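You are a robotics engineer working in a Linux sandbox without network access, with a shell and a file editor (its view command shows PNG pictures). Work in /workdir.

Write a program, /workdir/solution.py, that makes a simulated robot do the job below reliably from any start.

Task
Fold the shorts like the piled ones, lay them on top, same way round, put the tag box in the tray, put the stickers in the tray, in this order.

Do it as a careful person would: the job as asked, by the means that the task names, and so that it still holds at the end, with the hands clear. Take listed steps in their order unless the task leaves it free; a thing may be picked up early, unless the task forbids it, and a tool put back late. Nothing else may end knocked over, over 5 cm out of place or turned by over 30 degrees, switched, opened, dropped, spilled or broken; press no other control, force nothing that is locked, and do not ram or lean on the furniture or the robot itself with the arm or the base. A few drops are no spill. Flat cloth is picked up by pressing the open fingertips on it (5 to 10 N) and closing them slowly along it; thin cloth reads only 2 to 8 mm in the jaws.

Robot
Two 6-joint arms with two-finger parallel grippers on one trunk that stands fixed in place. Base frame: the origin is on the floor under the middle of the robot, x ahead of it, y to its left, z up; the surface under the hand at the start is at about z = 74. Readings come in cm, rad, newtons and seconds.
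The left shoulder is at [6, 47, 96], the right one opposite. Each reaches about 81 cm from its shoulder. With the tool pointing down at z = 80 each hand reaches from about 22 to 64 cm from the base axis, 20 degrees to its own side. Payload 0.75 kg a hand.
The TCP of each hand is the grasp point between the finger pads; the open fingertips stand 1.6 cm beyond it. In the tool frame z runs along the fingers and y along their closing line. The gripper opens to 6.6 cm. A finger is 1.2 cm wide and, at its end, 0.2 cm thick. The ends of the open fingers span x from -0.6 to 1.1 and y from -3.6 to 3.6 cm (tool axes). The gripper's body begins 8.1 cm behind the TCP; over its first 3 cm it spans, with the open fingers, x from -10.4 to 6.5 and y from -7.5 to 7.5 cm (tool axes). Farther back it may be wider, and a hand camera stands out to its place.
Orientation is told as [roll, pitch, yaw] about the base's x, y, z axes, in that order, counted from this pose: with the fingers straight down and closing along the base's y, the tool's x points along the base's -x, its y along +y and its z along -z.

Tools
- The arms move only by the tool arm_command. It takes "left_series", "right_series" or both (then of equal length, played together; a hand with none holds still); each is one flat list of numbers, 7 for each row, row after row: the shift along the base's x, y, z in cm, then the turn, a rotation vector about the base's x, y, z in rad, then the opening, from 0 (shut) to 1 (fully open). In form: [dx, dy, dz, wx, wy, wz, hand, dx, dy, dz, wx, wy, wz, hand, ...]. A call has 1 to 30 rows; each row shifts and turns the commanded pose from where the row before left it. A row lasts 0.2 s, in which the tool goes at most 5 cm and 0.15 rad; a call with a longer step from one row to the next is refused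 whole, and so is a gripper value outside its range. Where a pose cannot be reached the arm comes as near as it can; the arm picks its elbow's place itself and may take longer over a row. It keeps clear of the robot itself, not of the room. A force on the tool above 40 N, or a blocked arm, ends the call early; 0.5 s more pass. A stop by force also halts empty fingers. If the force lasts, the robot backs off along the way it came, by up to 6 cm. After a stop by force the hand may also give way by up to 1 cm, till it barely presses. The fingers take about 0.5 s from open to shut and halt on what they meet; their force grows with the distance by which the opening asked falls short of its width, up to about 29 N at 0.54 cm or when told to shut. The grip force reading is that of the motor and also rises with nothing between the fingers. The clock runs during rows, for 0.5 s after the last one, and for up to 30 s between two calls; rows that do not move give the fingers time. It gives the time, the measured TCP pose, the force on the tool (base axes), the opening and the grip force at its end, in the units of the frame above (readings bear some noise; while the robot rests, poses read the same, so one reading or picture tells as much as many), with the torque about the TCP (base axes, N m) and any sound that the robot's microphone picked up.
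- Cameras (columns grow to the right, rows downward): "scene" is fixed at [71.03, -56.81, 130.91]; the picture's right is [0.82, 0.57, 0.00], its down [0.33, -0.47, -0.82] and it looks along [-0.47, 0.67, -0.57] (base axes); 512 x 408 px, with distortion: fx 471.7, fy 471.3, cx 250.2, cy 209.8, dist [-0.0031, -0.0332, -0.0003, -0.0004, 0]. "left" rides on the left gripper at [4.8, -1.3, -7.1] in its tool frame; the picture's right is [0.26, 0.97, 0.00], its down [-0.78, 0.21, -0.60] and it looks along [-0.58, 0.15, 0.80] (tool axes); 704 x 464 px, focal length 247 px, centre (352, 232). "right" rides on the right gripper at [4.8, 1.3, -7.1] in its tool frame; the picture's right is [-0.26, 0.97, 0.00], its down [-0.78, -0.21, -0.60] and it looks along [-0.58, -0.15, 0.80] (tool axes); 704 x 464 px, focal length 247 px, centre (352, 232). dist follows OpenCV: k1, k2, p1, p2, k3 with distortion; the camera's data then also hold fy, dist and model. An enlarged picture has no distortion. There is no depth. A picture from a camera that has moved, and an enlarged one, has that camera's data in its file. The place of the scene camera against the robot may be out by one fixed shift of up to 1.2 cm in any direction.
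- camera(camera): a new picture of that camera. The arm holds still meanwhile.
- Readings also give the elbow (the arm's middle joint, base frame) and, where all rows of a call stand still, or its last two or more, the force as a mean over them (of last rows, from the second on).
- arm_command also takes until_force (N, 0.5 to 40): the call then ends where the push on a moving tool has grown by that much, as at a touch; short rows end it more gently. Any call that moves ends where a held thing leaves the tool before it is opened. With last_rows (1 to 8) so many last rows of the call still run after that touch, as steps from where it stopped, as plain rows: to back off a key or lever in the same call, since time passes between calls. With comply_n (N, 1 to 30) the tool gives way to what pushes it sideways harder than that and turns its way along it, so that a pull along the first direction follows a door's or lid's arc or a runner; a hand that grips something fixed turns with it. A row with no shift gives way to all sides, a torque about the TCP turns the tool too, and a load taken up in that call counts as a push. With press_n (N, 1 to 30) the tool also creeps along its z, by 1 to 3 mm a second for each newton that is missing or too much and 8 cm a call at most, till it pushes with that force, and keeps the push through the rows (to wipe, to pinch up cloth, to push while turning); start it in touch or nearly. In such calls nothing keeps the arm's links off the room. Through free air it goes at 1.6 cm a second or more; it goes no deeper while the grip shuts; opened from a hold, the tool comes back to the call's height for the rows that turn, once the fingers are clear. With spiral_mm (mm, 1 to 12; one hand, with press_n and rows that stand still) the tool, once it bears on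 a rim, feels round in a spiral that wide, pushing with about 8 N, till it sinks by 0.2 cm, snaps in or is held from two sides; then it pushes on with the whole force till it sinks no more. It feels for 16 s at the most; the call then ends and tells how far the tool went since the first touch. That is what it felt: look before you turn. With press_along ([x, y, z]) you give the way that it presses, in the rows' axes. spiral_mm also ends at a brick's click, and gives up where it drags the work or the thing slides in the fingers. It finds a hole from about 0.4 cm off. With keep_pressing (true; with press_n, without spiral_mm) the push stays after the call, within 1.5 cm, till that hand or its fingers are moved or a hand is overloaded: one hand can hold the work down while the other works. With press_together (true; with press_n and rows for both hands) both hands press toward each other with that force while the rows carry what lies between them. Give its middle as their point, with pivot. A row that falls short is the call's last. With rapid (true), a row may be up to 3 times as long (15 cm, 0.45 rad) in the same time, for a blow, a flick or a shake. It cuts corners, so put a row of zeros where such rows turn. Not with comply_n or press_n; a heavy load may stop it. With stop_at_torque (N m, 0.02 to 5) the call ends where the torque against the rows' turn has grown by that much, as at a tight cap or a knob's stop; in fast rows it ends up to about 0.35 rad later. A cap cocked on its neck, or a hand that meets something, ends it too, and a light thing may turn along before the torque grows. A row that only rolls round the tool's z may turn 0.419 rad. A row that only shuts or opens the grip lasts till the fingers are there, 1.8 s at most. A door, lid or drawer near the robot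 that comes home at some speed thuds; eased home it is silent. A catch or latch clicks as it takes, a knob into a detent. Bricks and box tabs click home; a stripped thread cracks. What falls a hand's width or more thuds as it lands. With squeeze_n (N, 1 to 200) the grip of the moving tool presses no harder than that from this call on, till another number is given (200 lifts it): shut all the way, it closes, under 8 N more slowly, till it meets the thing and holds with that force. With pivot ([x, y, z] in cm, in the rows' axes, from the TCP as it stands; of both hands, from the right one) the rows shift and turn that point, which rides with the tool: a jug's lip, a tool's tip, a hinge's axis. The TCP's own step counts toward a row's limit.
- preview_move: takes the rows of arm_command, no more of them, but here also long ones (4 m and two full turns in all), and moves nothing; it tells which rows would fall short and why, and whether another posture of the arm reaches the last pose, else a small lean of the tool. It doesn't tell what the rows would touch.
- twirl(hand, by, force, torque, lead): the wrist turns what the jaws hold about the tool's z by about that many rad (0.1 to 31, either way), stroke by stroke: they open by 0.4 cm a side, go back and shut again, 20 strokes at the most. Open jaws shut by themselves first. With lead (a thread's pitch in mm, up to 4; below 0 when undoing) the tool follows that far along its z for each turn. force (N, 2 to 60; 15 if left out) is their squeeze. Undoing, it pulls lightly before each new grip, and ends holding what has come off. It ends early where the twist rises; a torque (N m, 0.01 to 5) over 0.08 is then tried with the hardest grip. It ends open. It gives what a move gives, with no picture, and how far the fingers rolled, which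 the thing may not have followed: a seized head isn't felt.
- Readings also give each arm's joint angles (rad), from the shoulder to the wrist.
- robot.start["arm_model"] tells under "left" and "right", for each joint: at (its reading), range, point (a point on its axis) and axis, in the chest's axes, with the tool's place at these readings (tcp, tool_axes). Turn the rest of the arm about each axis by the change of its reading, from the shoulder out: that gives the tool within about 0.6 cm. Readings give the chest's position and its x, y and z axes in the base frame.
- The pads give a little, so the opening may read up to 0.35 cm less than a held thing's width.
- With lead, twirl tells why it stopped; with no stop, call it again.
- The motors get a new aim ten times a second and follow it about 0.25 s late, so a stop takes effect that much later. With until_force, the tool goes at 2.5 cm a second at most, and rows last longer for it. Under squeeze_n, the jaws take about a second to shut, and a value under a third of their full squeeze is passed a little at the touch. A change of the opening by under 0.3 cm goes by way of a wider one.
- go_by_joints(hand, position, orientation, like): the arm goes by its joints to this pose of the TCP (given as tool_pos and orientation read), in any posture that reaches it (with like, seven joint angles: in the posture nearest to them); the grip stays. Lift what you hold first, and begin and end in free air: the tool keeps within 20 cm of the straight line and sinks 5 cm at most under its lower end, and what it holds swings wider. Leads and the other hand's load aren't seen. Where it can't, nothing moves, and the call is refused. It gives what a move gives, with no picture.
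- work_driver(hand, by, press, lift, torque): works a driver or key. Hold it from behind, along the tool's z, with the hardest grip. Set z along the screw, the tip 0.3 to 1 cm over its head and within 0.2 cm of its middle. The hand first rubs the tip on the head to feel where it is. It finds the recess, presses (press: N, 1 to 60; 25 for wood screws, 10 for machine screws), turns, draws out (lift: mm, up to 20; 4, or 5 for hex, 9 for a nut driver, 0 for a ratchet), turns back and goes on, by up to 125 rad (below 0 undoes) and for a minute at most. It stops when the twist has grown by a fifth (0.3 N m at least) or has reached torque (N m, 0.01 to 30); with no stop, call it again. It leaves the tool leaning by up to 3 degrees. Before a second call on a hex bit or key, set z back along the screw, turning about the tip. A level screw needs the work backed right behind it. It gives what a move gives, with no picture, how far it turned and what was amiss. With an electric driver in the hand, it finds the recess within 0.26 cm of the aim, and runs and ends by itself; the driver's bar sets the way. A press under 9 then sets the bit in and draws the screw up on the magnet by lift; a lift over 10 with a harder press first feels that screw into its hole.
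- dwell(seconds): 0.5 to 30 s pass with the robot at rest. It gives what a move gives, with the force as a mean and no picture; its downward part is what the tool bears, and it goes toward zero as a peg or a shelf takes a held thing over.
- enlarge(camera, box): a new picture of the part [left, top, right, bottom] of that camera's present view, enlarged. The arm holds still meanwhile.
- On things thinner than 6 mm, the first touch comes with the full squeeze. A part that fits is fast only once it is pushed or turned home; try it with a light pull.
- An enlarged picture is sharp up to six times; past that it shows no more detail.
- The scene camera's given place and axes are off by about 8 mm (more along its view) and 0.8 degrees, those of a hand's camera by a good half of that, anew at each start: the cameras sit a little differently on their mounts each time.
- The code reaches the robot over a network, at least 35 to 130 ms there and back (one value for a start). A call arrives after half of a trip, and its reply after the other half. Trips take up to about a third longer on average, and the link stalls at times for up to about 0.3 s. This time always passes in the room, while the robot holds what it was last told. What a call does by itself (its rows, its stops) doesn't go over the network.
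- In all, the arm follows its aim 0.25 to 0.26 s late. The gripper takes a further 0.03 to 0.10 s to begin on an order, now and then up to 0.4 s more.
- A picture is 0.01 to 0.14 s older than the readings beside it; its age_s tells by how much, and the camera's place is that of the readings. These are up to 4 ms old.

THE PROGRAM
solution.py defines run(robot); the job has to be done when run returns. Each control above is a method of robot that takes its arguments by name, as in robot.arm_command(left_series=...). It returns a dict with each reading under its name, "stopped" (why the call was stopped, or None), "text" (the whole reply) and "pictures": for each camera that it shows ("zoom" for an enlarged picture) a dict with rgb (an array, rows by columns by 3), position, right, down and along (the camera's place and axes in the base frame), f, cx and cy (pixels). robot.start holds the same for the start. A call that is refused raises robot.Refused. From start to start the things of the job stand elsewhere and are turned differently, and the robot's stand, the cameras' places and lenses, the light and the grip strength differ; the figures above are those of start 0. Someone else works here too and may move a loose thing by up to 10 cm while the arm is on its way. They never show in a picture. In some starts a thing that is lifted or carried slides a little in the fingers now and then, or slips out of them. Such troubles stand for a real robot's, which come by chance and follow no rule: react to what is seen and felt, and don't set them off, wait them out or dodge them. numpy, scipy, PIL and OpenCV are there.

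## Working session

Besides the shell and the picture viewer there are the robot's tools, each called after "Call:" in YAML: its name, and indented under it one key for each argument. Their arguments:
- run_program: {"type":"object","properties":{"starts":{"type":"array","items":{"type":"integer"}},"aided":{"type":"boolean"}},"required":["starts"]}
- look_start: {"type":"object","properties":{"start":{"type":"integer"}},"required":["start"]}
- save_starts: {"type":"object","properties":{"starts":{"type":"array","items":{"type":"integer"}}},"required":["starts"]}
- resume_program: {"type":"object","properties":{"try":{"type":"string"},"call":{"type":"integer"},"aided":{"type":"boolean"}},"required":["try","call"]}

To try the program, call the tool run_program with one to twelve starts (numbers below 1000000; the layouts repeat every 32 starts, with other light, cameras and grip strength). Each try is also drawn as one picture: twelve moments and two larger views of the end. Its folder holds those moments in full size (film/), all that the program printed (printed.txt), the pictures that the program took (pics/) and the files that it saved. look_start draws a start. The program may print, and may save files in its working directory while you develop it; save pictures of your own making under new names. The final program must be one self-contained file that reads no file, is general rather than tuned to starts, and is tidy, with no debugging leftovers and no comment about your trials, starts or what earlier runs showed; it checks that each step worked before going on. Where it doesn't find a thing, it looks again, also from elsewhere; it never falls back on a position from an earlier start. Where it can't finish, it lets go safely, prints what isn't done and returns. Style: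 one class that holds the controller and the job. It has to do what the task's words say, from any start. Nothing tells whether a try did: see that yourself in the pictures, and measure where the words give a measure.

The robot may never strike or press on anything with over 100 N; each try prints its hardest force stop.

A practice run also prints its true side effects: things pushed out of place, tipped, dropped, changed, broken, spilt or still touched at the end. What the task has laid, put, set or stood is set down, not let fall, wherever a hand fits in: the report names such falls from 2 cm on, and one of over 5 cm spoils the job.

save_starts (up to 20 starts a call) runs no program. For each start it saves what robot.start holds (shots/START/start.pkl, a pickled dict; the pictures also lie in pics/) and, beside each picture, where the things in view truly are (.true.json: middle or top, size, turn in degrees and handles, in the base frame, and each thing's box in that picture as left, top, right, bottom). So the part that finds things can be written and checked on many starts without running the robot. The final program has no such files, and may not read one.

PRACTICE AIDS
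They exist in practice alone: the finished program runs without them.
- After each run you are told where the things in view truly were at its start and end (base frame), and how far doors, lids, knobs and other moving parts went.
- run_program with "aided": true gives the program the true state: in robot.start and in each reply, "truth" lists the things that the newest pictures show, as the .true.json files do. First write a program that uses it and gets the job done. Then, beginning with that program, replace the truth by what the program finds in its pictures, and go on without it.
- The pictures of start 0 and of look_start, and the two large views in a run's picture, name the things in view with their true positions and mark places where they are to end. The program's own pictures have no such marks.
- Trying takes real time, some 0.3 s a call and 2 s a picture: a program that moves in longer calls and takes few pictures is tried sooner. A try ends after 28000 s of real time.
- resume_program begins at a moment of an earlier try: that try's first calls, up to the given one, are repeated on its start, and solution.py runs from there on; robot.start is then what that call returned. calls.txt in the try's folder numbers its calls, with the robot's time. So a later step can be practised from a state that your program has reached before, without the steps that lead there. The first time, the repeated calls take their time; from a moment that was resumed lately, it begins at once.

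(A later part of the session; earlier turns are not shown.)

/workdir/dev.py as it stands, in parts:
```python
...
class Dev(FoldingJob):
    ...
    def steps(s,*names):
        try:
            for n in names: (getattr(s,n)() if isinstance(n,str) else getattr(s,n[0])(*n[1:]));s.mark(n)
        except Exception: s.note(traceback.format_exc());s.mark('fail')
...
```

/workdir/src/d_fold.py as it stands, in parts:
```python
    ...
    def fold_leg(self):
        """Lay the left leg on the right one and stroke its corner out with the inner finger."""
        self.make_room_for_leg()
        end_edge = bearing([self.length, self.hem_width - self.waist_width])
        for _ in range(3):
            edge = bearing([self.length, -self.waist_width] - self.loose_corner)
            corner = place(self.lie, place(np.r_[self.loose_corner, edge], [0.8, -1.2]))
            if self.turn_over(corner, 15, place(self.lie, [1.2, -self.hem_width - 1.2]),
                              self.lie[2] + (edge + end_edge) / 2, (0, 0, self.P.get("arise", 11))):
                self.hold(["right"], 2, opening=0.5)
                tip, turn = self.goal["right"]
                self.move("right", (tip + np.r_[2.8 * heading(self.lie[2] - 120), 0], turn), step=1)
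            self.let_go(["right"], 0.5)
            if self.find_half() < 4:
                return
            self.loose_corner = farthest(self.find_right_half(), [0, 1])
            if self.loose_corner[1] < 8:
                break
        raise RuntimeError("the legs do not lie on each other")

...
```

```bash
cd /workdir && cat src/e_stack.py src/f_tray.py src/z_end.py; cat dev.py mk2.py mk3.py x3.py x4.py
```

```text
    # ------------------------------------------------------------------ stacking

    def find_pile(self):
        """Look whether the pile still lies where it did."""
        outline = self.cloth_near(self.watch(self.pile[:2]), self.pile_height - 0.5, self.pile[:2])
        apart = (np.abs(relative(self.lie, outline)) > self.pile_size / 2 + 4).any(1)
        pose, misses = self.register(self.pile_shape, outline[apart], self.pile)
        self.note("pile again", self.pile, pose, np.percentile(misses, [0, 10, 50, 90, 100]))
        if np.median(np.abs(misses)) > 1:
            raise RuntimeError("the pile was not found again")
        self.pile = pose

    def balance_point(self):
        """The point of the packet at which a pull does not turn it."""
        return centroid(self.packet_shape) + self.P.get("bal", [-0.5, 0.6])

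    def shift_packet(self, ahead, aside):
        """Slide the packet to a place in the pile's frame, pressing as near to its middle as the hand reaches."""
        target = np.r_[place(self.pile, [ahead, aside]), self.pile[2]]
        middle = self.balance_point()
        lever = max(0, *(self.distance("right", place(pose, middle)) - 71.5 for pose in (self.lie, target)))
        lag = 0.08 * lever ** 2 * np.clip(relative(self.lie, target[:2])[1] / 30, -1, 1)
        self.slide(target, middle - lever * heading(self.outward("right", target) - target[2]), 1.2, 6, lag)
        self.lie = self.register(self.packet_shape, self.observe([0, 0], 1.5), target)[0]
        self.note("shift", target, lever, lag, "got", self.lie - target)

    def bring_behind_pile(self):
        ahead = self.pile_size[0] / 2 - self.packet_shape[:, 0].min() + self.P.get("gap", 3)
        self.shift_packet(ahead, self.pile_size[1] + 3)
        self.measure_packet()
        self.find_pile()
        for _ in range(3):
            self.shift_packet(ahead, 0)
            if np.abs(relative(self.pile, self.lie[:2]) - [ahead, 0]).max() < 3 and abs(self.lie[2] - self.pile[2]) < 7:
                return
        raise RuntimeError("the folded shorts could not be lined up with the pile")

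    def draw_onto_pile(self):
        """Lift the packet by the middle of its cross fold and draw it over the pile, toward the robot."""
        seat = np.r_[place(self.pile, self.P.get("seat", [1.0, -0.4])), self.pile[2]]
        middle = self.balance_point()
        fold = self.packet_shape[np.abs(self.packet_shape[:, 1] - middle[1]) < 2, 0].min()
        point = np.array([fold + self.P.get("inside", 1.8), middle[1]])
        for _ in range(3):
            way = point - relative(seat, place(self.lie, point))
            point[1] = middle[1] + (point[0] - middle[0]) * way[1] / way[0]
        start = np.r_[place(self.lie, point), self.table + 1.2]
        yaw, lean = self.level_pose("right", start, self.lie[2] - 90)
        self.note("draw", point, yaw, lean)
        self.pinch({"right": (start, attitude(yaw, lean))}, self.P.get("dopen", 0.9), 8)
        end = np.r_[place(seat, point), self.table + self.pile_height + 1.8]
        turn = attitude(0.8 * (seat[2] - 90) + 0.2 * yaw + 0.1 * lean, lean)
        lifted, across, lowered = (np.r_[(start + (end - start) * part)[:2], level]
                                   for part, level in ((0.03, self.table + self.P.get("level", 10)), (0.35, self.table + self.P.get("level", 10)), (0.6, end[2])))
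        for way in ([lifted], [across, lowered, end]):
            self.move("right", *((tip, turn) for tip in way), step=1.2)
            self.settle("right")
        self.let_go(["right"], self.P.get("dlet", 0.8))
        self.lie = seat
        self.check_stack()

    def check_stack(self):
        own = relative(self.pile, self.cloth_near(self.watch(self.pile[:2]), self.pile_height + 1, self.pile[:2]))
        self.note("stack", np.r_[own.max(0), -own.min(0)] - np.tile(self.pile_size / 2, 2))

    # ------------------------------------------------------------------ the tray

    @staticmethod
    def top_face(name, yaw, cell):
        """A picture of a thing's white top face: the box's rectangle or the roll's ring."""
        length, width, _ = SIZES[name]
        steps = np.arange(-round(4.5 / cell), round(4.5 / cell) + 1) * cell
        own = np.abs(relative(np.array([0, 0, yaw]), np.stack(np.meshgrid(steps, steps), -1)))
        if name == "tag box":
            inside = ([length / 2, width / 2] - own).min(-1)
        else:
            radius = np.linalg.norm(own, axis=-1)
            inside = np.minimum(width / 2 - radius, radius - 0.235 * width)
        return np.clip(0.5 + inside / (2 * cell), 0, 1).astype(np.float32)

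    @staticmethod
    def edge_field(picture):
        """The strength of a picture's edges and their direction, whichever side is the brighter."""
        slopes = np.gradient(picture)
        angle = 2 * np.arctan2(*slopes)
        return np.hypot(*slopes), np.array([np.cos(angle), np.sin(angle)])

    def spot_thing(self, view, name, around, reach, base=0.0):
        """The plane pose at which a thing's top face fits the view's edges best, and the fit (0 to 1)."""
        cell = CELL / 2
        steps = np.arange(-reach - 5, reach + 5, cell)
        cells = np.stack(np.broadcast_arrays(around[0] + steps[None], around[1] + steps[:, None],
                                             self.table + base + SIZES[name][2]), -1)
        pixels = np.clip(self.project(view, cells), -9, 9999).astype(np.float32)
        white = cv2.remap(view["smooth"].min(2), pixels, None, cv2.INTER_LINEAR, borderMode=cv2.BORDER_REPLICATE)
        pale = (view["labels"] <= BARE) & (view["smooth"].min(2) > 0.3 * white.max())
        pale = cv2.remap(pale.astype(np.float32), pixels, None, cv2.INTER_NEAREST)
        ink = cv2.morphologyEx(white, cv2.MORPH_BLACKHAT, np.ones((13, 13), np.uint8))
        ink = np.clip(ink / 10 - 0.5, 0, 1) * cv2.erode(cv2.dilate(pale, np.ones((7, 7))), np.ones((15, 15)))
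        strength, seen = self.edge_field(cv2.GaussianBlur(white, (0, 0), 1))
        seen *= strength / (strength + 1.5)
        within = np.linalg.norm(cells[..., :2] - around[:2], axis=-1) < reach
        best = (None, -1.0)
        for yaw in range(0, 180, 4 if name == "tag box" else 180):
            face = self.top_face(name, yaw, cell)
            strength, wanted = self.edge_field(face)
            fit = sum(cv2.filter2D(seen[i], -1, wanted[i] * strength / strength.sum()) for i in (0, 1))
            fit *= within * cv2.filter2D(pale, -1, face / face.sum())
            if name == "tag box":
                label = cv2.erode(face, np.ones((11, 11)))
                fit *= np.minimum(cv2.filter2D(ink, -1, label / label.sum()) / 0.08, 1)
            if fit.max() > best[1]:
                best = np.r_[cells.reshape(-1, 3)[fit.argmax(), :2], yaw], fit.max()
        return best

    def find_tray(self):
        """Find the tray from afar, then measure its rim from two sides."""
        beside = place(self.first_lie, [12, self.hem_width + 12])
        for shift in ((0, 0), (0, 18), (15, 0), (0, -18)):
            views = self.look("left", beside + shift, 28)
            found = [line for line in self.outlines(self.top_view(views, TRAY_RIM, TRAY))
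                     if self.boxed(line)[1].max() < 25]
            if found:
                centre = found[0].mean(0)
                views += self.look("left", centre + [3, 4], 20, -70)
                for line in self.outlines(self.top_view(views, TRAY_RIM, TRAY)):
                    if np.linalg.norm(line.mean(0) - centre) < 3:
                        self.tray, self.tray_size = self.boxed(line)
                        self.note("tray", self.tray, self.tray_size)
                        return
        raise RuntimeError("the tray was not found")

    def base_at(self, point):
        """The height of what a thing stands on at a place."""
        return TRAY_FLOOR if (np.abs(relative(self.tray, point[:2])) < self.tray_size / 2).all() else 0.0

    def find_thing(self, name):
        best = (None, 0.0)
        for ahead, aside, height, yaw in ((-17, 4, 30, 0), (-10, 20, 24, -60), (-17, -6, 20, 0), (-17, 14, 20, 0),
                                          (0, 12, 26, 0), (-3, -8, 26, -30)):
            for view in self.look("left", self.tray[:2] + [ahead, aside], height, yaw):
                best = max(best, self.spot_thing(view, name, self.tray[:2] + [-8, 2], 30), key=lambda found: found[1])
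            self.note("seen", name, *best)
            if best[1] > 0.7:
                break
        if best[1] < 0.5:
            raise RuntimeError(f"the {name} was not found")
        return best[0]

    def grip_yaw(self, name, pose, others):
        """Across the box; round the roll, where the fingers have the most room."""
        if name == "tag box":
            return wrap(pose[2] + 20, 180) - 20

        def room(yaw):
            fingers = place(np.r_[pose[:2], yaw], [[0, -4], [0, 4]])
            gaps = [np.linalg.norm(np.maximum(np.abs(relative(other, fingers)) - np.array(size[:2]) / 2, 0), axis=1)
                    for other, size in others]
            return min(np.min(gaps), 3) - abs(yaw) / 200

        return max(range(-90, 90, 10), key=room)

    def pick(self, name):
        """Centre the open fingers over the thing by sight, then grip it; False if that failed."""
        pose = self.find_thing(name)
        _, width, height = SIZES[name]
        base = self.base_at(pose)
        yaw = self.grip_yaw(name, pose, [(self.tray, self.tray_size)])
        self.travel("left", np.r_[pose[:2], self.table + 8], attitude(yaw), opening=1)
        for _ in range(3):
            seen, fit = self.spot_thing(self.snap("left"), name, pose, 4, base)
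            self.note("close", name, seen, fit)
            if fit < 0.45:
                return False
            moved, pose = np.linalg.norm(seen[:2] - pose[:2]), seen
            if name == "tag box":
                yaw += wrap(pose[2] - yaw, 180)
            if moved < 1:
                break
            self.move("left", (np.r_[pose[:2], self.table + 8], attitude(yaw)))
        grip = np.r_[pose[:2], self.table + base + 0.9]
        for tilt in (0, 5, 10, 15):
            turn = attitude(0, -tilt) * attitude(yaw)
            if self.possible("left", grip - 0.3 * UP, turn):
                break
        for tip in (grip + (height + 0.2) * UP, grip):
            self.move("left", (tip, turn), step=1.2)
            self.settle("left")
        self.hold(["left"], 7, opening=0, squeeze_n=20)
        return self.holds(name)

    def holds(self, name):
        return abs(self.width("left") - SIZES[name][1]) < 0.6

    def set_in_tray(self, name):
        """Carry the held thing just over the rim and stand it on the tray's floor; False if it slipped."""
        aside, yaw = (-2.7, 0) if name == "tag box" else (3.7, -90)
        start, turn = self.goal["left"]
        end, end_turn = place(self.tray, [0, aside]), attitude(self.tray[2] + yaw)
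        level = self.table + TRAY_RIM + 2.7
        for tip, attitude_there in ((np.r_[start[:2], level], turn), (np.r_[end, level], end_turn),
                                    (np.r_[end, self.table + 2.4], end_turn)):
            arrived = self.move("left", (tip, attitude_there), step=2)
            if not (arrived and self.holds(name)):
                return False
            self.settle("left")
        self.press(["left"], 2)
        return self.holds(name)

    def put_in_tray(self, name):
        for _ in range(4):
            self.find_tray()
            done = self.pick(name) and self.set_in_tray(name)
            spot = self.pose("left")[0]
            self.let_go(["left"], min(1, (SIZES[name][1] + 1.1) / FULL_WIDTH))
            if done:
                pose, fit = self.spot_thing(self.snap("left"), name, spot, 3, TRAY_FLOOR)
                self.note("placed", name, pose, fit)
                if fit > 0.5 and self.base_at(pose):
                    return
        raise RuntimeError(f"the {name} could not be put in the tray")

    # ------------------------------------------------------------------ the job

    def fold(self):
        self.survey()
        self.fold_waist()
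        self.fold_leg()
        self.tuck_legs()

    def stack(self):
        self.bring_behind_pile()
        self.draw_onto_pile()
        self.park("right")

    def withdraw(self):
        """Set down whatever is still held and take both hands away."""
        holding = [hand for hand in HANDS if self.gripping(hand)]
        if holding:
            self.press(holding, 3)
            self.let_go(holding, 1)
        for hand in HANDS:
            self.park(hand)

    def run(self):
        steps = [("fold the shorts", self.fold), ("lay them on the pile", self.stack),
                 ("put the tag box in the tray", lambda: self.put_in_tray("tag box")),
                 ("put the stickers in the tray", lambda: self.put_in_tray("stickers"))]
        try:
            while steps:
                steps[0][1]()
                steps.pop(0)
        except (RuntimeError, self.robot.Refused) as trouble:
            print(f"Stopped: {trouble}. Not done: {', '.join(name for name, _ in steps)}.")
        self.withdraw()


def run(robot):
    FoldingJob(robot).run()

import pickle,time,traceback
np.set_printoptions(precision=1,suppress=True,linewidth=200)
LOG=open('log.txt','w')
class Rec:
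    def __init__(s,r): s.r=r;s.start=r.start;s.Refused=r.Refused;s.n=0;s.truth=r.start.get('truth',[])
    def __getattr__(s,k):
        def f(**kw):
            s.n+=1;o=getattr(s.r,k)(**kw)
            if k=='camera': s.truth=o.get('truth',[])
            return o
        return f
class Dev(FoldingJob):
    def __init__(s,robot,state=None,n0=0):
        super().__init__(Rec(robot));s.V=[];s.robot.n=n0
        if state: s.__dict__.update(pickle.loads(bytes.fromhex(state)))
    def note(s,*a): print(f'[{s.robot.n}]',*[round(float(x),2) if isinstance(x,float) else x for x in a],file=LOG,flush=True)
    def mark(s,name):
        s.note('=====',name,s.reply['time_s'])
        pickle.dump({k:v for k,v in s.__dict__.items() if k not in('robot','reply','V')},open(f'state{s.robot.n}.pkl','wb'))
    def play(s,tracks,**kw):
        r=super().play(tracks,**kw);q=s.reply
        extra=[l for l in q['text'].split('\n') if not l.startswith(('left_','right_','chest','time_s','right joints','left joints'))]
        for h in tracks: s.note('  .',h[0],'tip',s.pose(h)[0],'goal',s.goal[h][0],'F',q[h+'_contact_force'],'w',q[h+'_gripper_width'],kw.get('press_n',''),q['stopped'] or '',*extra)
        if not r: s.note('STOP',q['stopped'],*extra)
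        return r
    def snap(s,h,picture=None):
        v=super().snap(h,picture);s.V.append({k:x for k,x in v.items() if k not in('rgb','smooth','labels')});s.V[-1].update(n=s.robot.n,truth=s.robot.truth)
        cv2.imwrite(f'v{s.robot.n:03d}_{h}.png',v['rgb'][...,::-1]);pickle.dump(s.V,open('views.pkl','wb'))
        for t in s.robot.truth:
            if 'own_corners' in t:
                m=(t['own_corners'],t['neck'],t['top_z'])
                if m!=getattr(s,'lastT',None): s.note('T',*m)
                s.lastT=m
        return v
    def calibrate(s,views):
        r=super().calibrate(views);s.note('cal',*r,[np.degrees(e[:6]) for e in s.errors.values()]);return r
    def steps(s,*names):
        try:
            for n in names: (getattr(s,n)() if isinstance(n,str) else getattr(s,n[0])(*n[1:]));s.mark(n)
        except Exception: s.note(traceback.format_exc());s.mark('fail')
    def peek(s,*cams):
        for c in cams or('scene',):
            v=s.robot.camera(camera=c)['pictures'][c]
            if c=='left':
                q=np.array([v['right'],v['down'],v['along']])@(np.r_[s.pile[:2]+[8,10],77]-v['position']);u=v['f']*q[:2]/q[2]+[v['cx'],v['cy']]
                z=s.robot.enlarge(camera=c,box=[int(x) for x in(u[0]-110,u[1]-70,u[0]+110,u[1]+70)])['pictures']['zoom']['rgb'];cv2.imwrite(f'z{s.robot.n:03d}.png',z[::-1,::-1,::-1])
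        for t in s.robot.truth:
            if 'own_corners' in t: s.note('T',t['own_corners'],t['neck'],t['top_z'])
    def zoom(s,point,half=20,c='left'):
        v=s.robot.camera(camera=c)['pictures'][c];v=dict(v,hand=c,sensitivity=s.sensitivity(c,*s.reading(c),np.array(v['position']),camera=True))
        u=s.project(v,np.array(point,float));r=half*v['f']/((point-v['position'])@v['along'])
        z=s.robot.enlarge(camera=c,box=[int(x) for x in np.clip((u[0]-r,u[1]-r*.66,u[0]+r,u[1]+r*.66),0,(703,463,703,463))])['pictures']['zoom']['rgb'];cv2.imwrite(f'z{s.robot.n:03d}.png',z[::-1,::-1,::-1])
        for t in s.robot.truth:
            if 'own_corners' in t: s.note('T',t['own_corners'],t['neck'],t['top_z'])
    def own(s,c='right'):
        z=s.robot.camera(camera=c)['pictures'][c]['rgb'];cv2.imwrite(f'z{s.robot.n:03d}.png',z[::-1,::-1,::-1])
    def find_mount(s,h,views):
        r=super().find_mount(h,views);s.note('mount',h,s.errors[h][12:].round(2).tolist(),r);return r
    def show(s):
        s.park('right');s.travel('left',np.array([33,max(s.pile[1]+66,-14),112.]),attitude(-88,50),0);s.zoom(np.r_[s.pile[:2],77],24);s.park('left')
# mk2.py experiment.py [try call]
import sys,pickle,glob
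K={tuple(pickle.load(open(f,'rb'))['pictures']['scene']['position'].round(2).tolist()):int(f.split('/')[1]) for f in glob.glob('shots/*/start.pkl')}
s=''.join(open(f).read() for f in sorted(glob.glob('src/[a-y]_*.py')))+open('dev.py').read()
s+=f"KEYS={K}\ndef which(robot):\n    p=robot.start['pictures']['scene']['position']\n    return KEYS[min(KEYS,key=lambda k:np.linalg.norm(p-k))]\n"
s+=f"STATE={(open(f'runs/{sys.argv[2]}/state{sys.argv[3]}.pkl','rb').read().hex(),int(sys.argv[3])) if len(sys.argv)>2 else ()}\n"
s+=open(sys.argv[1]).read()
compile(s,'solution.py','exec');open('solution.py','w').write(s)

import re
used=set(re.findall(r'self\.(\w+)',s));have=set(re.findall(r'def (\w+)',s))|{n for l in s.split('\n') if ' = ' in l for n in re.findall(r'self\.(\w+)',l.split(' = ')[0])}
print('undefined:',used-have-{'P'})
# mk3.py experiment.py RUN step : states of all starts of RUN after step, keyed by the right tool's reading
import sys,pickle,glob,re
s=''.join(open(f).read() for f in sorted(glob.glob('src/[a-y]_*.py')))+open('dev.py').read()
S={}
for d in sorted(glob.glob(f'runs/{sys.argv[2]}_*')):
    m=re.search(r'\[(\d+)\] ===== '+sys.argv[3]+r' (\S+)',open(d+'/log.txt').read())
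    if m: S[float(m[2])]=(int(d.split('start')[1]),open(f'{d}/state{m[1]}.pkl','rb').read().hex(),int(m[1]));print(d[5:],m[1],end='; ')
s+=f"STATES={S}\ndef resumed(robot):\n    k,*st=STATES[min(STATES,key=lambda t:abs(t-robot.start['time_s']))]\n    return Dev(robot,*st),k\n"
s+=open(sys.argv[1]).read()
compile(s,'solution.py','exec');open('solution.py','w').write(s)
used=set(re.findall(r'self\.(\w+)',s));have=set(re.findall(r'def (\w+)',s))|{n for l in s.split('\n') if ' = ' in l for n in re.findall(r'self\.(\w+)',l.split(' = ')[0])}
print('undefined:',used-have-{'P'},len(s))
def run(robot):
    j=Dev(robot);h=int(abs(robot.start['pictures']['scene']['position']).sum()*1000)
    j.P=dict(arise=[17,22][h%2])
    j.steps('survey','fold_waist','fold_leg','tuck_legs')
def run(robot):
    j,k=resumed(robot);j.P=dict()
    j.steps('draw_onto_pile','show')
```

```bash
cd /workdir && cp -r src src_v36 && python3 - <<'E'
import re
p='src/d_fold.py';s=open(p).read()
s=s.replace('self.P.get("arise", 11)','self.P.get("arise", 14)')
open(p,'w').write(s)
E
cat > x3.py <<'E'
def run(robot):
    j=Dev(robot);j.P=dict()
    j.steps('survey','fold_waist','fold_leg','tuck_legs','bring_behind_pile','draw_onto_pile','show',('put_in_tray','tag box'),('put_in_tray','stickers'),'withdraw')
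E
python3 mk2.py x3.py; cat rep.py; cat dstat.py; cat lastv.py; ls runs | tail -12; ls runs/035_start2 | head -100 | tr '\n' ' '
```

```text
undefined: set()
# rep.py RUN : truth measures per stage
from off import *
import re
np.set_printoptions(precision=1)
f=lambda a:re.sub(r' +',' ',str(np.array(a))).replace('[ ','[')
for d in sorted(glob.glob(f'runs/{sys.argv[1]}_*')):
    j=loadrun(d[5:]);L=open(d+'/log.txt').read();M={m[1]:int(m[0]) for m in re.findall(r'\[(\d+)\] ===== (\S+)',L)}
    T=lambda n:[shortsT(v) for v in j.V if v['n']<=M[n] and shortsT(v)][-1]
    o=[d[9:],str(j.P).replace("'",'').replace(' ','')]
    if 'fold_leg' in M:
        t=T('fold_leg');C=np.array(t['own_corners']);fr=np.r_[0,0,bearing(C[2]-C[1])-13.9];c=relative(fr,C[:,:2])
        o+=['A',f([*(c[0]-c[1]),C[0,2]-74]),'B',f([*(c[3]-c[2]),C[3,2]-74]),'top',f(t['top_z']-74)[:3]]
    if 'tuck_legs' in M:
        p=re.findall(r'packet \[.*\] (\[.*\])',L);o+=['pk',p[0]]
    if 'draw_onto_pile' in M:
        t=T('draw_onto_pile');P=max([q for v in j.V for q in v['truth'] if q['name'].startswith('folded')],key=lambda q:q['centre'][2]);fr=np.r_[P['centre'][:2],P['yaw']+90]
        c=relative(fr,np.array(t['own_corners']+[t['neck']]+t['corners'])[:,:2])
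        o+=['\n    hem',f(c[0]),f(c[1]),'waist',f(c[2]),f(c[3]),'neck',f(c[4]),'fold',f(farthest(c,heading(135))),f(farthest(c,heading(-135))),'OUT far/left/near/right',f(np.r_[c.max(0),-c.min(0)]-np.array([13.9,15.85]*2)),'h',round(t['top_z']-77.2,1),t['lies_open']]
    print(*o)
    for l in L.split('\n'):
        if 'STOP' in l or 'Error' in l or 'Refused' in l: print('    !',l[:150])
# dstat.py BASE RUN... : rigid fit of the drawn packet against its wanted seat
from off import *
import re
np.set_printoptions(precision=1)
def marks(d): return {m[1]:int(m[0]) for m in re.findall(r'\[(\d+)\] ===== (\S+)',open(d+'/log.txt').read())}
def pts(d,step,fr):
    t=[shortsT(v) for v in pickle.load(open(d+'/views.pkl','rb')) if v['n']<=marks(d)[step] and shortsT(v)][-1]
    c=relative(fr,np.array(t['own_corners']+[t['neck']]+t['corners'])[:,:2])
    return np.array([c[1],c[2],c[4],farthest(c,heading(135)),farthest(c,heading(-135))])
for d in sorted(sum([glob.glob(f'runs/{r}*') for r in sys.argv[2:]],[])):
    if 'draw_onto_pile' not in marks(d): continue
    b0=d if 'bring_behind_pile' in marks(d) else 'runs/'+sys.argv[1]+d[8:]
    j=loadrun(b0[5:],marks(b0)['bring_behind_pile']);L=open(d+'/log.txt').read()
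    a=pts(b0,'bring_behind_pile',j.lie);b=pts(d,'draw_onto_pile',j.pile);A=a-a.mean(0);B=b-b.mean(0)
    yaw=np.degrees(np.arctan2((A[:,0]*B[:,1]-A[:,1]*B[:,0]).sum(),(A*B).sum()))
    print(d[5:],re.findall(r'draw (\[.*)',L),'shift',(b-a).mean(0),'yaw',round(yaw,1),'size',np.ptp(a,axis=0),'->',np.ptp(b,axis=0))
# ortho of the last watch with the pile's first true box
from off import *
ims=[]
for d in sorted(glob.glob(f'runs/{sys.argv[1]}_*')):
    if '= draw_onto' not in open(d+'/log.txt').read(): continue
    j=loadrun(d[5:]);P=max([q for v in j.V for q in v['truth'] if q['name'].startswith('folded')][:2],key=lambda q:q['centre'][2])
    R=[v for v in j.V if v['hand']=='right'];T=shortsT(R[-1])
    im,px=ortho(j,[R[i] for i in(-2,-1,-4,-3)],P['centre'],(42,46),4,10,d[5:]);ims.append(im)
    cv2.polylines(im,[px(place(np.r_[P['centre'][:2],P['yaw']+90],np.array([[1,1],[1,-1],[-1,-1],[-1,1]])*[13.9,15.85]))],True,(0,255,0),1)
    for p,col in zip(px(T['own_corners']+[T['neck']]),[(0,255,0),(255,0,0),(255,0,0),(0,255,0),(0,255,255)]): cv2.circle(im,tuple(p),3,col,-1)
tile(ims,'view/t.png',min(len(ims),5),380)
035_start26
035_start28
036_start19
036_start23
036_start27
036_start28
036_start3
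036_start30
036_start34
036_start51
036_start55
036_start60
calls.txt film film.png log.txt pics printed.txt solution.py state136.pkl state178.pkl state232.pkl state261.pkl state266.pkl state55.pkl state95.pkl v000_left.png v000_right.png v003_right.png v005_right.png v007_right.png v009_right.png v011_right.png v013_right.png v015_right.png v017_right.png v019_right.png v021_right.png v023_right.png v025_right.png v027_left.png v029_left.png v031_left.png v033_left.png v035_left.png v037_left.png v040_right.png v042_right.png v044_right.png v046_right.png v067_right.png v069_right.png v071_right.png v073_right.png v089_right.png v091_right.png v093_right.png v095_right.png v107_right.png v109_right.png v111_right.png v113_right.png v130_right.png v132_right.png v134_right.png v136_right.png v150_right.png v152_right.png v154_right.png v156_right.png v172_right.png v174_right.png v176_right.png v178_right.png v190_right.png v192_right.png v194_right.png v196_right.png v198_right.png v200_right.png v202_right.png v204_right.png v206_right.png v208_right.png v210_right.png v212_right.png v226_right.png v228_right.png v230_right.png v232_right.png v255_right.png v257_right.png v259_right.png v261_right.png views.pkl z265.png 
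```

Call:
run_program:
  starts: [64,65,66,70,72,73,74,78,83,87,90,92]
  aided: true

```text
start 64: the program ran to its end; ended at 470 s after 315 calls; force stops 0; side effects: none; picture: runs/037_start64/film.png
truly, at the start (base frame, cm): red shorts middle [48.8, -23.0, 74.3], its own corners (two of the hem, then the upper outer ends) [[25.0, 8.7, 74.6], [25.0, -54.7, 74.6], [73.0, -42.8, 74.7], [72.9, -3.5, 75.1]], the middle of its top edge [73.0, -23.0, 74.2], 100% lying open; tag box middle [33.8, 28.2, 75.4], turned 61.0 degrees; order tray top [48.0, 21.0, 74.4], turned -90.0 degrees; stickers middle [29.5, 12.9, 75.3], turned 176.0 degrees; tray middle [48.0, 21.0, 76.0], turned -90.0 degrees
truly, at the end (base frame, cm): red shorts middle [40.9, -70.6, 78.2], its own corners (two of the hem, then the upper outer ends) [[48.1, -86.6, 77.0], [49.8, -88.3, 76.7], [54.6, -78.3, 77.6], [53.2, -77.1, 79.2]], the middle of its top edge [56.0, -58.8, 78.2], 30% lying open; tag box middle [48.2, 18.2, 75.8], turned 1.0 degrees; order tray top [48.0, 21.0, 74.4], turned -90.0 degrees; stickers middle [47.9, 24.8, 75.7], turned 82.0 degrees; tray middle [48.0, 21.0, 76.0], turned -90.0 degrees

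start 65: the program ran to its end; ended at 486 s after 329 calls; force stops 0; side effects: none; picture: runs/037_start65/film.png
truly, at the start (base frame, cm): red shorts middle [53.8, -28.0, 74.3], its own corners (two of the hem, then the upper outer ends) [[30.0, 3.7, 74.6], [30.0, -59.7, 74.6], [78.0, -47.8, 74.7], [77.9, -8.5, 75.1]], the middle of its top edge [78.0, -28.0, 74.2], 100% lying open; tag box middle [31.6, 14.6, 75.4], turned 27.0 degrees; order tray top [53.0, 16.0, 74.4], turned -90.0 degrees; stickers middle [40.9, 11.5, 75.3], turned 91.0 degrees; tray middle [53.0, 16.0, 76.0], turned -90.0 degrees
truly, at the end (base frame, cm): red shorts middle [51.1, -76.7, 78.2], its own corners (two of the hem, then the upper outer ends) [[59.0, -91.4, 77.6], [59.7, -93.3, 77.6], [65.6, -83.9, 77.6], [64.8, -83.1, 79.1]], the middle of its top edge [66.1, -64.5, 78.3], 29% lying open; tag box middle [52.6, 13.2, 75.8], turned -1.0 degrees; order tray top [53.0, 16.0, 74.4], turned -90.0 degrees; stickers middle [52.6, 19.8, 75.7], turned 2.0 degrees

start 66: the program ran to its end; ended at 474 s after 322 calls; force stops 0; side effects: none; picture: runs/037_start66/film.png
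truly, at the start (base frame, cm): red shorts middle [53.8, -18.0, 74.3], its own corners (two of the hem, then the upper outer ends) [[30.0, 13.7, 74.6], [30.0, -49.7, 74.6], [78.0, -37.8, 74.7], [77.9, 1.5, 75.1]], the middle of its top edge [78.0, -18.0, 74.2], 100% lying open; tag box middle [37.5, 40.2, 75.4], turned -27.0 degrees; order tray top [53.0, 26.0, 74.4], turned -90.0 degrees; stickers middle [34.8, 24.2, 75.3], turned 170.0 degrees; tray middle [53.0, 26.0, 76.0], turned -90.0 degrees
truly, at the end (base frame, cm): red shorts middle [41.4, -64.6, 78.2], its own corners (two of the hem, then the upper outer ends) [[49.0, -81.5, 77.4], [50.2, -81.0, 77.9], [56.6, -69.6, 77.7], [54.5, -71.2, 78.3]], the middle of its top edge [56.1, -52.2, 79.7], 30% lying open; tag box middle [53.1, 23.5, 75.8], turned 0.0 degrees; order tray top [53.0, 26.0, 74.4], turned -90.0 degrees; stickers middle [52.7, 30.0, 75.7], turned 80.0 degrees; tray middle [53.0, 26.0, 76.0], turned -90.0 degrees; folded red shorts middle [43.9, -67.0, 76.4], turned -90.0 degrees

start 70: the program ran to its end; ended at 487 s after 328 calls; force stops 0; side effects: none; picture: runs/037_start70/film.png
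truly, at the start (base frame, cm): red shorts middle [48.8, -28.0, 74.3], its own corners (two of the hem, then the upper outer ends) [[25.0, 3.7, 74.6], [25.0, -59.7, 74.6], [73.0, -47.8, 74.7], [72.9, -8.5, 75.1]], the middle of its top edge [73.0, -28.0, 74.2], 100% lying open; tag box middle [28.0, 17.7, 75.4], turned -173.0 degrees; order tray top [48.0, 16.0, 74.4], turned -90.0 degrees; stickers middle [27.2, 8.2, 75.3], turned 4.0 degrees; tray middle [48.0, 16.0, 76.0], turned -90.0 degrees
truly, at the end (base frame, cm): red shorts middle [38.7, -76.8, 78.2], its own corners (two of the hem, then the upper outer ends) [[47.8, -91.5, 77.4], [50.3, -92.2, 77.1], [54.0, -83.1, 77.7], [52.4, -80.7, 78.9]], the middle of its top edge [52.6, -63.4, 77.8], 30% lying open; tag box middle [47.8, 13.4, 75.8], turned 179.0 degrees; order tray top [48.0, 16.0, 74.4], turned -90.0 degrees; stickers middle [47.7, 19.8, 75.7], turned -87.0 degrees

start 72: the program ran to its end; ended at 480 s after 323 calls; force stops 0; side effects: none; picture: runs/037_start72/film.png
truly, at the start (base frame, cm): red shorts middle [43.8, -33.0, 74.3], its own corners (two of the hem, then the upper outer ends) [[20.0, -1.3, 74.6], [20.0, -64.7, 74.6], [68.0, -52.8, 74.7], [67.9, -13.5, 75.1]], the middle of its top edge [68.0, -33.0, 74.2], 100% lying open; tag box middle [28.0, 23.1, 75.4], turned 15.0 degrees; order tray top [43.0, 11.0, 74.4], turned -90.0 degrees; stickers middle [24.3, 9.8, 75.3], turned -157.0 degrees; tray middle [43.0, 11.0, 76.0], turned -90.0 degrees
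truly, at the end (base frame, cm): red shorts middle [32.8, -81.0, 78.1], its own corners (two of the hem, then the upper outer ends) [[42.5, -97.4, 76.9], [42.5, -95.8, 78.2], [47.9, -85.0, 77.5], [46.2, -87.6, 78.6]], the middle of its top edge [46.8, -68.7, 79.6], 30% lying open; tag box middle [43.1, 8.4, 75.8], turned 1.0 degrees; order tray top [43.0, 11.0, 74.4], turned -90.0 degrees; stickers middle [42.8, 15.0, 75.7], turned 112.0 degrees

start 73: the program ran to its end; ended at 503 s after 324 calls; force stops 0; side effects: none; picture: runs/037_start73/film.png
truly, at the start (base frame, cm): red shorts middle [48.8, -18.0, 74.3], its own corners (two of the hem, then the upper outer ends) [[25.0, 13.7, 74.6], [25.0, -49.7, 74.6], [73.0, -37.8, 74.7], [72.9, 1.5, 75.1]], the middle of its top edge [73.0, -18.0, 74.2], 100% lying open; tag box middle [35.6, 18.3, 75.4], turned -152.0 degrees; order tray top [48.0, 26.0, 74.4], turned -90.0 degrees; stickers middle [25.6, 19.9, 75.3], turned -118.0 degrees; tray middle [48.0, 26.0, 76.0], turned -90.0 degrees
truly, at the end (base frame, cm): red shorts middle [42.8, -65.5, 78.2], its own corners (two of the hem, then the upper outer ends) [[51.4, -82.0, 78.2], [51.3, -80.6, 79.1], [57.3, -71.2, 77.5], [54.3, -74.2, 79.1]], the middle of its top edge [57.4, -56.2, 79.8], 29% lying open; tag box middle [47.9, 23.4, 75.8], turned -180.0 degrees; order tray top [48.0, 26.0, 74.4], turned -90.0 degrees; stickers middle [47.7, 30.1, 75.7], turned 156.0 degrees; tray middle [48.0, 26.0, 76.0], turned -90.0 degrees; folded red shorts middle [44.5, -67.5, 76.4], turned -92.0 degrees

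start 74: the program ran to its end; ended at 473 s after 318 calls; force stops 0; side effects: none; picture: runs/037_start74/film.png
truly, at the start (base frame, cm): red shorts middle [48.8, -33.0, 74.3], its own corners (two of the hem, then the upper outer ends) [[25.0, -1.3, 74.6], [25.0, -64.7, 74.6], [73.0, -52.8, 74.7], [72.9, -13.5, 75.1]], the middle of its top edge [73.0, -33.0, 74.2], 100% lying open; tag box middle [39.6, 23.3, 75.4], turned 172.0 degrees; order tray top [48.0, 11.0, 74.4], turned -90.0 degrees; stickers middle [35.1, 5.8, 75.3], turned 36.0 degrees; tray middle [48.0, 11.0, 76.0], turned -90.0 degrees
truly, at the end (base frame, cm): red shorts middle [40.5, -81.2, 78.1], its own corners (two of the hem, then the upper outer ends) [[48.4, -97.9, 77.2], [49.7, -97.4, 77.9], [56.4, -84.4, 77.9], [54.4, -86.7, 78.2]], the middle of its top edge [54.2, -67.3, 79.5], 31% lying open; tag box middle [47.9, 8.4, 75.8], turned 179.0 degrees; order tray top [48.0, 11.0, 74.4], turned -90.0 degrees; stickers middle [47.8, 14.9, 75.7], turned -53.0 degrees

start 78: the program ran to its end; ended at 464 s after 315 calls; force stops 0; side effects: none; picture: runs/037_start78/film.png
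truly, at the start (base frame, cm): red shorts middle [48.8, -38.0, 74.3], its own corners (two of the hem, then the upper outer ends) [[25.0, -6.3, 74.6], [25.0, -69.7, 74.6], [73.0, -57.8, 74.7], [72.9, -18.5, 75.1]], the middle of its top edge [73.0, -38.0, 74.2], 100% lying open; tag box middle [33.0, 21.7, 75.4], turned 142.0 degrees; order tray top [48.0, 6.0, 74.4], turned -90.0 degrees; stickers middle [34.6, -0.9, 75.3], turned 122.0 degrees; tray middle [48.0, 6.0, 76.0], turned -90.0 degrees
truly, at the end (base frame, cm): red shorts middle [40.6, -85.9, 78.1], its own corners (two of the hem, then the upper outer ends) [[50.6, -100.8, 78.1], [51.8, -99.7, 78.3], [57.6, -87.8, 77.7], [55.7, -89.2, 79.1]], the middle of its top edge [53.3, -70.4, 79.4], 31% lying open; tag box middle [48.0, 3.2, 75.8], turned -179.0 degrees; order tray top [48.0, 6.0, 74.4], turned -90.0 degrees; stickers middle [47.9, 10.2, 75.7], turned 33.0 degrees

start 83: the program ran to its end; ended at 505 s after 346 calls; force stops 0; side effects: none; picture: runs/037_start83/film.png
truly, at the start (base frame, cm): red shorts middle [53.8, -28.0, 74.3], its own corners (two of the hem, then the upper outer ends) [[30.0, 3.7, 74.6], [30.0, -59.7, 74.6], [78.0, -47.8, 74.7], [77.9, -8.5, 75.1]], the middle of its top edge [78.0, -28.0, 74.2], 100% lying open; tag box middle [41.7, 30.0, 75.4], turned 110.0 degrees; order tray top [53.0, 16.0, 74.4], turned -90.0 degrees; stickers middle [39.2, 14.9, 75.3], turned -32.0 degrees; tray middle [53.0, 16.0, 76.0], turned -90.0 degrees
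truly, at the end (base frame, cm): red shorts middle [41.9, -75.5, 78.2], its own corners (two of the hem, then the upper outer ends) [[52.1, -89.7, 78.3], [51.5, -89.5, 78.8], [57.5, -80.0, 77.5], [55.7, -82.6, 78.7]], the middle of its top edge [56.3, -64.0, 79.5], 29% lying open; tag box middle [52.8, 13.3, 75.8], turned 179.0 degrees; order tray top [53.0, 16.0, 74.4], turned -90.0 degrees; stickers middle [52.7, 19.9, 75.7], turned -123.0 degrees

start 87: the program ran to its end; ended at 508 s after 339 calls; force stops 0; side effects: none; picture: runs/037_start87/film.png
truly, at the start (base frame, cm): red shorts middle [53.8, -18.0, 74.3], its own corners (two of the hem, then the upper outer ends) [[30.0, 13.7, 74.6], [30.0, -49.7, 74.6], [78.0, -37.8, 74.7], [77.9, 1.5, 75.1]], the middle of its top edge [78.0, -18.0, 74.2], 100% lying open; tag box middle [37.6, 37.5, 75.4], turned -171.0 degrees; order tray top [53.0, 26.0, 74.4], turned -90.0 degrees; stickers middle [35.3, 24.2, 75.3], turned 133.0 degrees; tray middle [53.0, 26.0, 76.0], turned -90.0 degrees
truly, at the end (base frame, cm): red shorts middle [44.8, -66.4, 78.2], its own corners (two of the hem, then the upper outer ends) [[51.7, -81.7, 77.5], [53.7, -81.6, 78.4], [60.4, -70.8, 77.8], [59.9, -72.6, 78.6]], the middle of its top edge [59.9, -53.4, 79.4], 30% lying open; tag box middle [52.9, 23.4, 75.8], turned -179.0 degrees; order tray top [53.0, 26.0, 74.4], turned -90.0 degrees; stickers middle [52.8, 29.6, 75.7], turned 22.0 degrees; tray middle [53.0, 26.0, 76.0], turned -90.0 degrees

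start 90: the program ran to its end; ended at 475 s after 323 calls; force stops 0; side effects: none; picture: runs/037_start90/film.png
truly, at the start (base frame, cm): red shorts middle [48.8, -38.0, 74.3], its own corners (two of the hem, then the upper outer ends) [[25.0, -6.3, 74.6], [25.0, -69.7, 74.6], [73.0, -57.8, 74.7], [72.9, -18.5, 75.1]], the middle of its top edge [73.0, -38.0, 74.2], 100% lying open; tag box middle [34.4, 12.5, 75.4], turned 113.0 degrees; order tray top [48.0, 6.0, 74.4], turned -90.0 degrees; stickers middle [32.5, 2.0, 75.3], turned 33.0 degrees; tray middle [48.0, 6.0, 76.0], turned -90.0 degrees
truly, at the end (base frame, cm): red shorts middle [43.3, -86.0, 78.1], its own corners (two of the hem, then the upper outer ends) [[50.3, -101.6, 76.7], [52.0, -101.8, 77.5], [59.3, -90.8, 77.3], [57.3, -92.1, 78.8]], the middle of its top edge [58.1, -73.8, 79.6], 30% lying open; tag box middle [47.7, 3.5, 75.8], turned -180.0 degrees; order tray top [48.1, 5.9, 74.4], turned -90.0 degrees; stickers middle [47.8, 10.1, 75.7], turned -57.0 degrees

start 92: the program ran to its end; ended at 468 s after 315 calls; force stops 0; side effects: none; picture: runs/037_start92/film.png
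truly, at the start (base frame, cm): red shorts middle [43.8, -18.0, 74.3], its own corners (two of the hem, then the upper outer ends) [[20.0, 13.7, 74.6], [20.0, -49.7, 74.6], [68.0, -37.8, 74.7], [67.9, 1.5, 75.0]], the middle of its top edge [68.0, -18.0, 74.2], 100% lying open; tag box middle [23.8, 18.0, 75.4], turned -86.0 degrees; order tray top [43.0, 26.0, 74.4], turned -90.0 degrees; stickers middle [27.6, 40.4, 75.3], turned 147.0 degrees; tray middle [43.0, 26.0, 76.0], turned -90.0 degrees
truly, at the end (base frame, cm): red shorts middle [35.9, -64.5, 78.2], its own corners (two of the hem, then the upper outer ends) [[44.7, -79.7, 78.0], [44.2, -81.8, 77.6], [50.7, -71.0, 77.6], [48.7, -70.5, 79.1]], the middle of its top edge [50.7, -51.8, 78.8], 30% lying open; tag box middle [43.0, 23.3, 75.8], turned -1.0 degrees; order tray top [43.0, 26.0, 74.4], turned -90.0 degrees; stickers middle [42.9, 29.7, 75.7], turned 58.0 degrees; tray middle [43.0, 26.0, 76.0], turned -90.0 degrees; folded red shorts middle [37.6, -66.6, 76.4], turned -90.0 degrees
```

```bash
cd /workdir && python3 rep.py 037 && python3 dstat.py 037 037 && grep -h "stack" runs/037_*/log.txt && python3 lastv.py 037
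```

```text
start64 {} A [1.9 1.9 2.1] B [-0.6 1.5 2.2] top 2.4 pk [27.  31.2] 
    hem [6.8 -13.3] [8.6 -14.8] waist [12.5 -4.4] [11. -3.4] neck [12.2 15.1] fold [-13. 14.2] [-12.8 -12.3] OUT far/left/near/right [-1.4 -0.7 -0.9 -1. ] h 4.3 0.3
start65 {} A [1.4 1.3 1.5] B [-0.5 1.3 2.2] top 2.5 pk [27.6 30.3] 
    hem [6.9 -12.7] [7.6 -14.6] waist [13.5 -5.2] [12.7 -4.4] neck [14. 14.2] fold [-11.5 15.3] [-12.5 -10.7] OUT far/left/near/right [0.1 -0.5 -1.4 -1.3] h 3.8 0.29
start66 {} A [1.5 -0.4 2.1] B [-0.9 -0.9 1.5] top 2.5 pk [27.6 30.2] 
    hem [5. -14.5] [6.2 -14. ] waist [12.6 -2.6] [10.5 -4.2] neck [12.1 14.8] fold [-14.8 14.6] [-14.9 -11. ] OUT far/left/near/right [-1.3 -0.5 1. -1.3] h 4.6 0.3
    ! [231] STOP stopped in row 2 (right hand): the held thing left the tool; the commanded pose is now the measured one stopped in row 2 (right hand): the 
start70 {} A [1.9 0.8 1.9] B [-1.3 2.2 1.8] top 2.5 pk [27.2 29.9] 
    hem [6.5 -12.4] [9. -13.2] waist [12.8 -4.1] [11.3 -1.7] neck [11.8 15.6] fold [-15.3 13.4] [-12.6 -12.2] OUT far/left/near/right [-1.1 0.4 1.4 -2.7] h 5.1 0.3
    ! [157] STOP stopped in row 3 (left hand): the held thing left the tool; the commanded pose is now the measured one stopped in row 3 (left hand): the he
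    ! [159] STOP stopped in row 1 (left hand): the held thing left the tool; the commanded pose is now the measured one stopped in row 1 (left hand): the he
start72 {} A [1.4 -0.5 2.1] B [-1.2 -2.4 1.6] top 2.5 pk [27.4 30.1] 
    hem [6.2 -15. ] [6.3 -13.4] waist [12.4 -3. ] [10.5 -5.4] neck [12.5 13.4] fold [-14.3 14.2] [-14.8 -11.8] OUT far/left/near/right [-1.1 -1.3 0.9 -0.9] h 3.6 0.3
start73 {} A [1.2 -0.8 2.4] B [-1.2 -2.1 2. ] top 2.5 pk [27.7 29.9] 
    hem [7.2 -14. ] [7.1 -12.6] waist [12.6 -2.9] [9.7 -6.1] neck [11.9 12. ] fold [-14.1 13.9] [-13.9 -11. ] OUT far/left/near/right [-1.3 -1.9 0.2 -1.8] h 4.0 0.29
start74 {} A [1.1 0.7 1.9] B [-1.9 -1.9 1.4] top 2.5 pk [27.9 31.1] 
    hem [4.7 -15.1] [6. -14.7] waist [13.9 -2.3] [11.7 -4.4] neck [13.1 14.9] fold [-13.4 15. ] [-14.7 -10.8] OUT far/left/near/right [-0. -0.3 0.8 -0.8] h 3.9 0.31
start78 {} A [0.4 -0.1 2.1] B [-1.3 -0.7 2.2] top 2.4 pk [28.7 30. ] 
    hem [6. -14.4] [7.3 -13.4] waist [14.7 -2.5] [12.6 -3.6] neck [12.9 15.4] fold [-13.8 13.9] [-13.5 -12.1] OUT far/left/near/right [0.8 -0.1 -0.1 -1.5] h 3.9 0.31
start83 {} A [-0.6 -1. 2.1] B [-1.7 -2.3 2.1] top 2.5 pk [27.6 29.1] 
    hem [6.8 -11.9] [6.2 -11.6] waist [12.7 -2.5] [10.8 -5. ] neck [12.3 13.6] fold [-15.1 14.9] [-14.7 -10.4] OUT far/left/near/right [-1.2 -0.9 1.2 -4. ] h 4.2 0.29
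    ! [77] STOP stopped in row 5 (right hand): the held thing left the tool; the commanded pose is now the measured one stopped in row 5 (right hand): the h
start87 {} A [1.9 1.3 3.2] B [-0.5 -0.8 2.3] top 3.2 pk [27.8 30.3] 
    hem [3.9 -13.4] [5.9 -13.3] waist [12.6 -2.5] [12.1 -4.3] neck [12.1 14.9] fold [-14.2 14.7] [-14.5 -11.6] OUT far/left/near/right [-1.3 -0.3 0.6 -2.4] h 4.3 0.3
    ! [304] STOP stopped in row 1 (left hand): the held thing left the tool; the commanded pose is now the measured one stopped in row 1 (left hand): the he
start90 {} A [1.4 0.4 2.2] B [-1.1 -0.5 2.4] top 2.7 pk [28.4 29.7] 
    hem [6.7 -13. ] [8.4 -13.1] waist [15.3 -1.9] [13.3 -3.2] neck [13.5 15.1] fold [-12.8 14.3] [-13. -11.7] OUT far/left/near/right [1.4 0.1 -0.9 -2.7] h 3.7 0.3
    ! [149] STOP stopped in row 3 (right hand): the held thing left the tool; the commanded pose is now the measured one stopped in row 3 (right hand): the 
start92 {} A [1.4 2.5 2.8] B [-1.9 0.5 2.2] top 2.9 pk [26.9 30.8] 
    hem [7.1 -13.1] [6.6 -15.2] waist [13.1 -4.4] [11.1 -3.9] neck [13.1 14.8] fold [-13.3 14.6] [-13.3 -11.8] OUT far/left/near/right [-0.8 -1.1 -0.6 -0.6] h 3.9 0.3
037_start64 ['[-12.    1.6] -93.91 18'] shift [-0.4 -0.2] yaw 2.7 size [25.9 30.7] -> [25.7 30. ]
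037_start65 ['[-11.9   1.8] -48.77 43'] shift [ 0.3 -0.1] yaw -2.6 size [27.7 30.2] -> [26.2 29.6]
037_start66 ['[-12.   2.] -89.18 0'] shift [-1.5  0.2] yaw 0.2 size [26.9 30.2] -> [27.5 28.8]
037_start70 ['[-11.7   1.7] -87.97 8'] shift [-1.   0.1] yaw 4.3 size [26.6 29.4] -> [28.4 28.8]
037_start72 ['[-11.8   1.7] -86.69 0'] shift [-1.2 -0.3] yaw -0.1 size [27.7 28.4] -> [27.2 27.1]
037_start73 ['[-11.8   1.6] -88.48 12'] shift [-0.8 -0.6] yaw -0.1 size [27.3 28.4] -> [26.8 26.4]
037_start74 ['[-11.8   2. ] -83.62 20'] shift [-0.7  0.3] yaw -0.2 size [27.7 31. ] -> [28.3 29.7]
037_start78 ['[-12.1   1.9] -76.32 36'] shift [-0.5  0.5] yaw 0.0 size [29.3 29.8] -> [28.8 28.9]
037_start83 ['[-11.7   2.2] -85.93 27'] shift [-1.5  0.3] yaw -0.0 size [28.  27.9] -> [28.2 26.1]
037_start87 ['[-12.2   1.8] -76.14 31'] shift [-1.5 -0.2] yaw 0.2 size [27.1 29.7] -> [27.1 28.3]
037_start90 ['[-12.4   2. ] -73.06 43'] shift [0.5 0.4] yaw 1.4 size [28.1 29.3] -> [28.4 28.3]
037_start92 ['[-11.6   1.8] -90.72 0'] shift [-0.6 -0.4] yaw -0.1 size [27.1 30.9] -> [26.9 30.2]
[245] stack [-0.8 -0.2  0.7 -0. ]
[249] stack [ 0.8 -0.3 -0.2 -0.2]
[250] stack [-0.3  0.2  1.5 -0.3]
[256] stack [-1.1  0.8  1.8 -1. ]
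[233] stack [-0.3 -0.1  1.2  0. ]
[249] stack [-0.5 -0.3  1.1 -0.6]
[245] stack [0.2 0.2 0.7 0.4]
[241] stack [ 0.7  0.2  1.6 -0.4]
[271] stack [-0.3 -0.3  2.1 -1.3]
[246] stack [-0.6  0.   1.5 -0.2]
[245] stack [ 1.3  0.4  0.9 -1.1]
[245] stack [ 0.2 -0.3  0.5  0.4]
```

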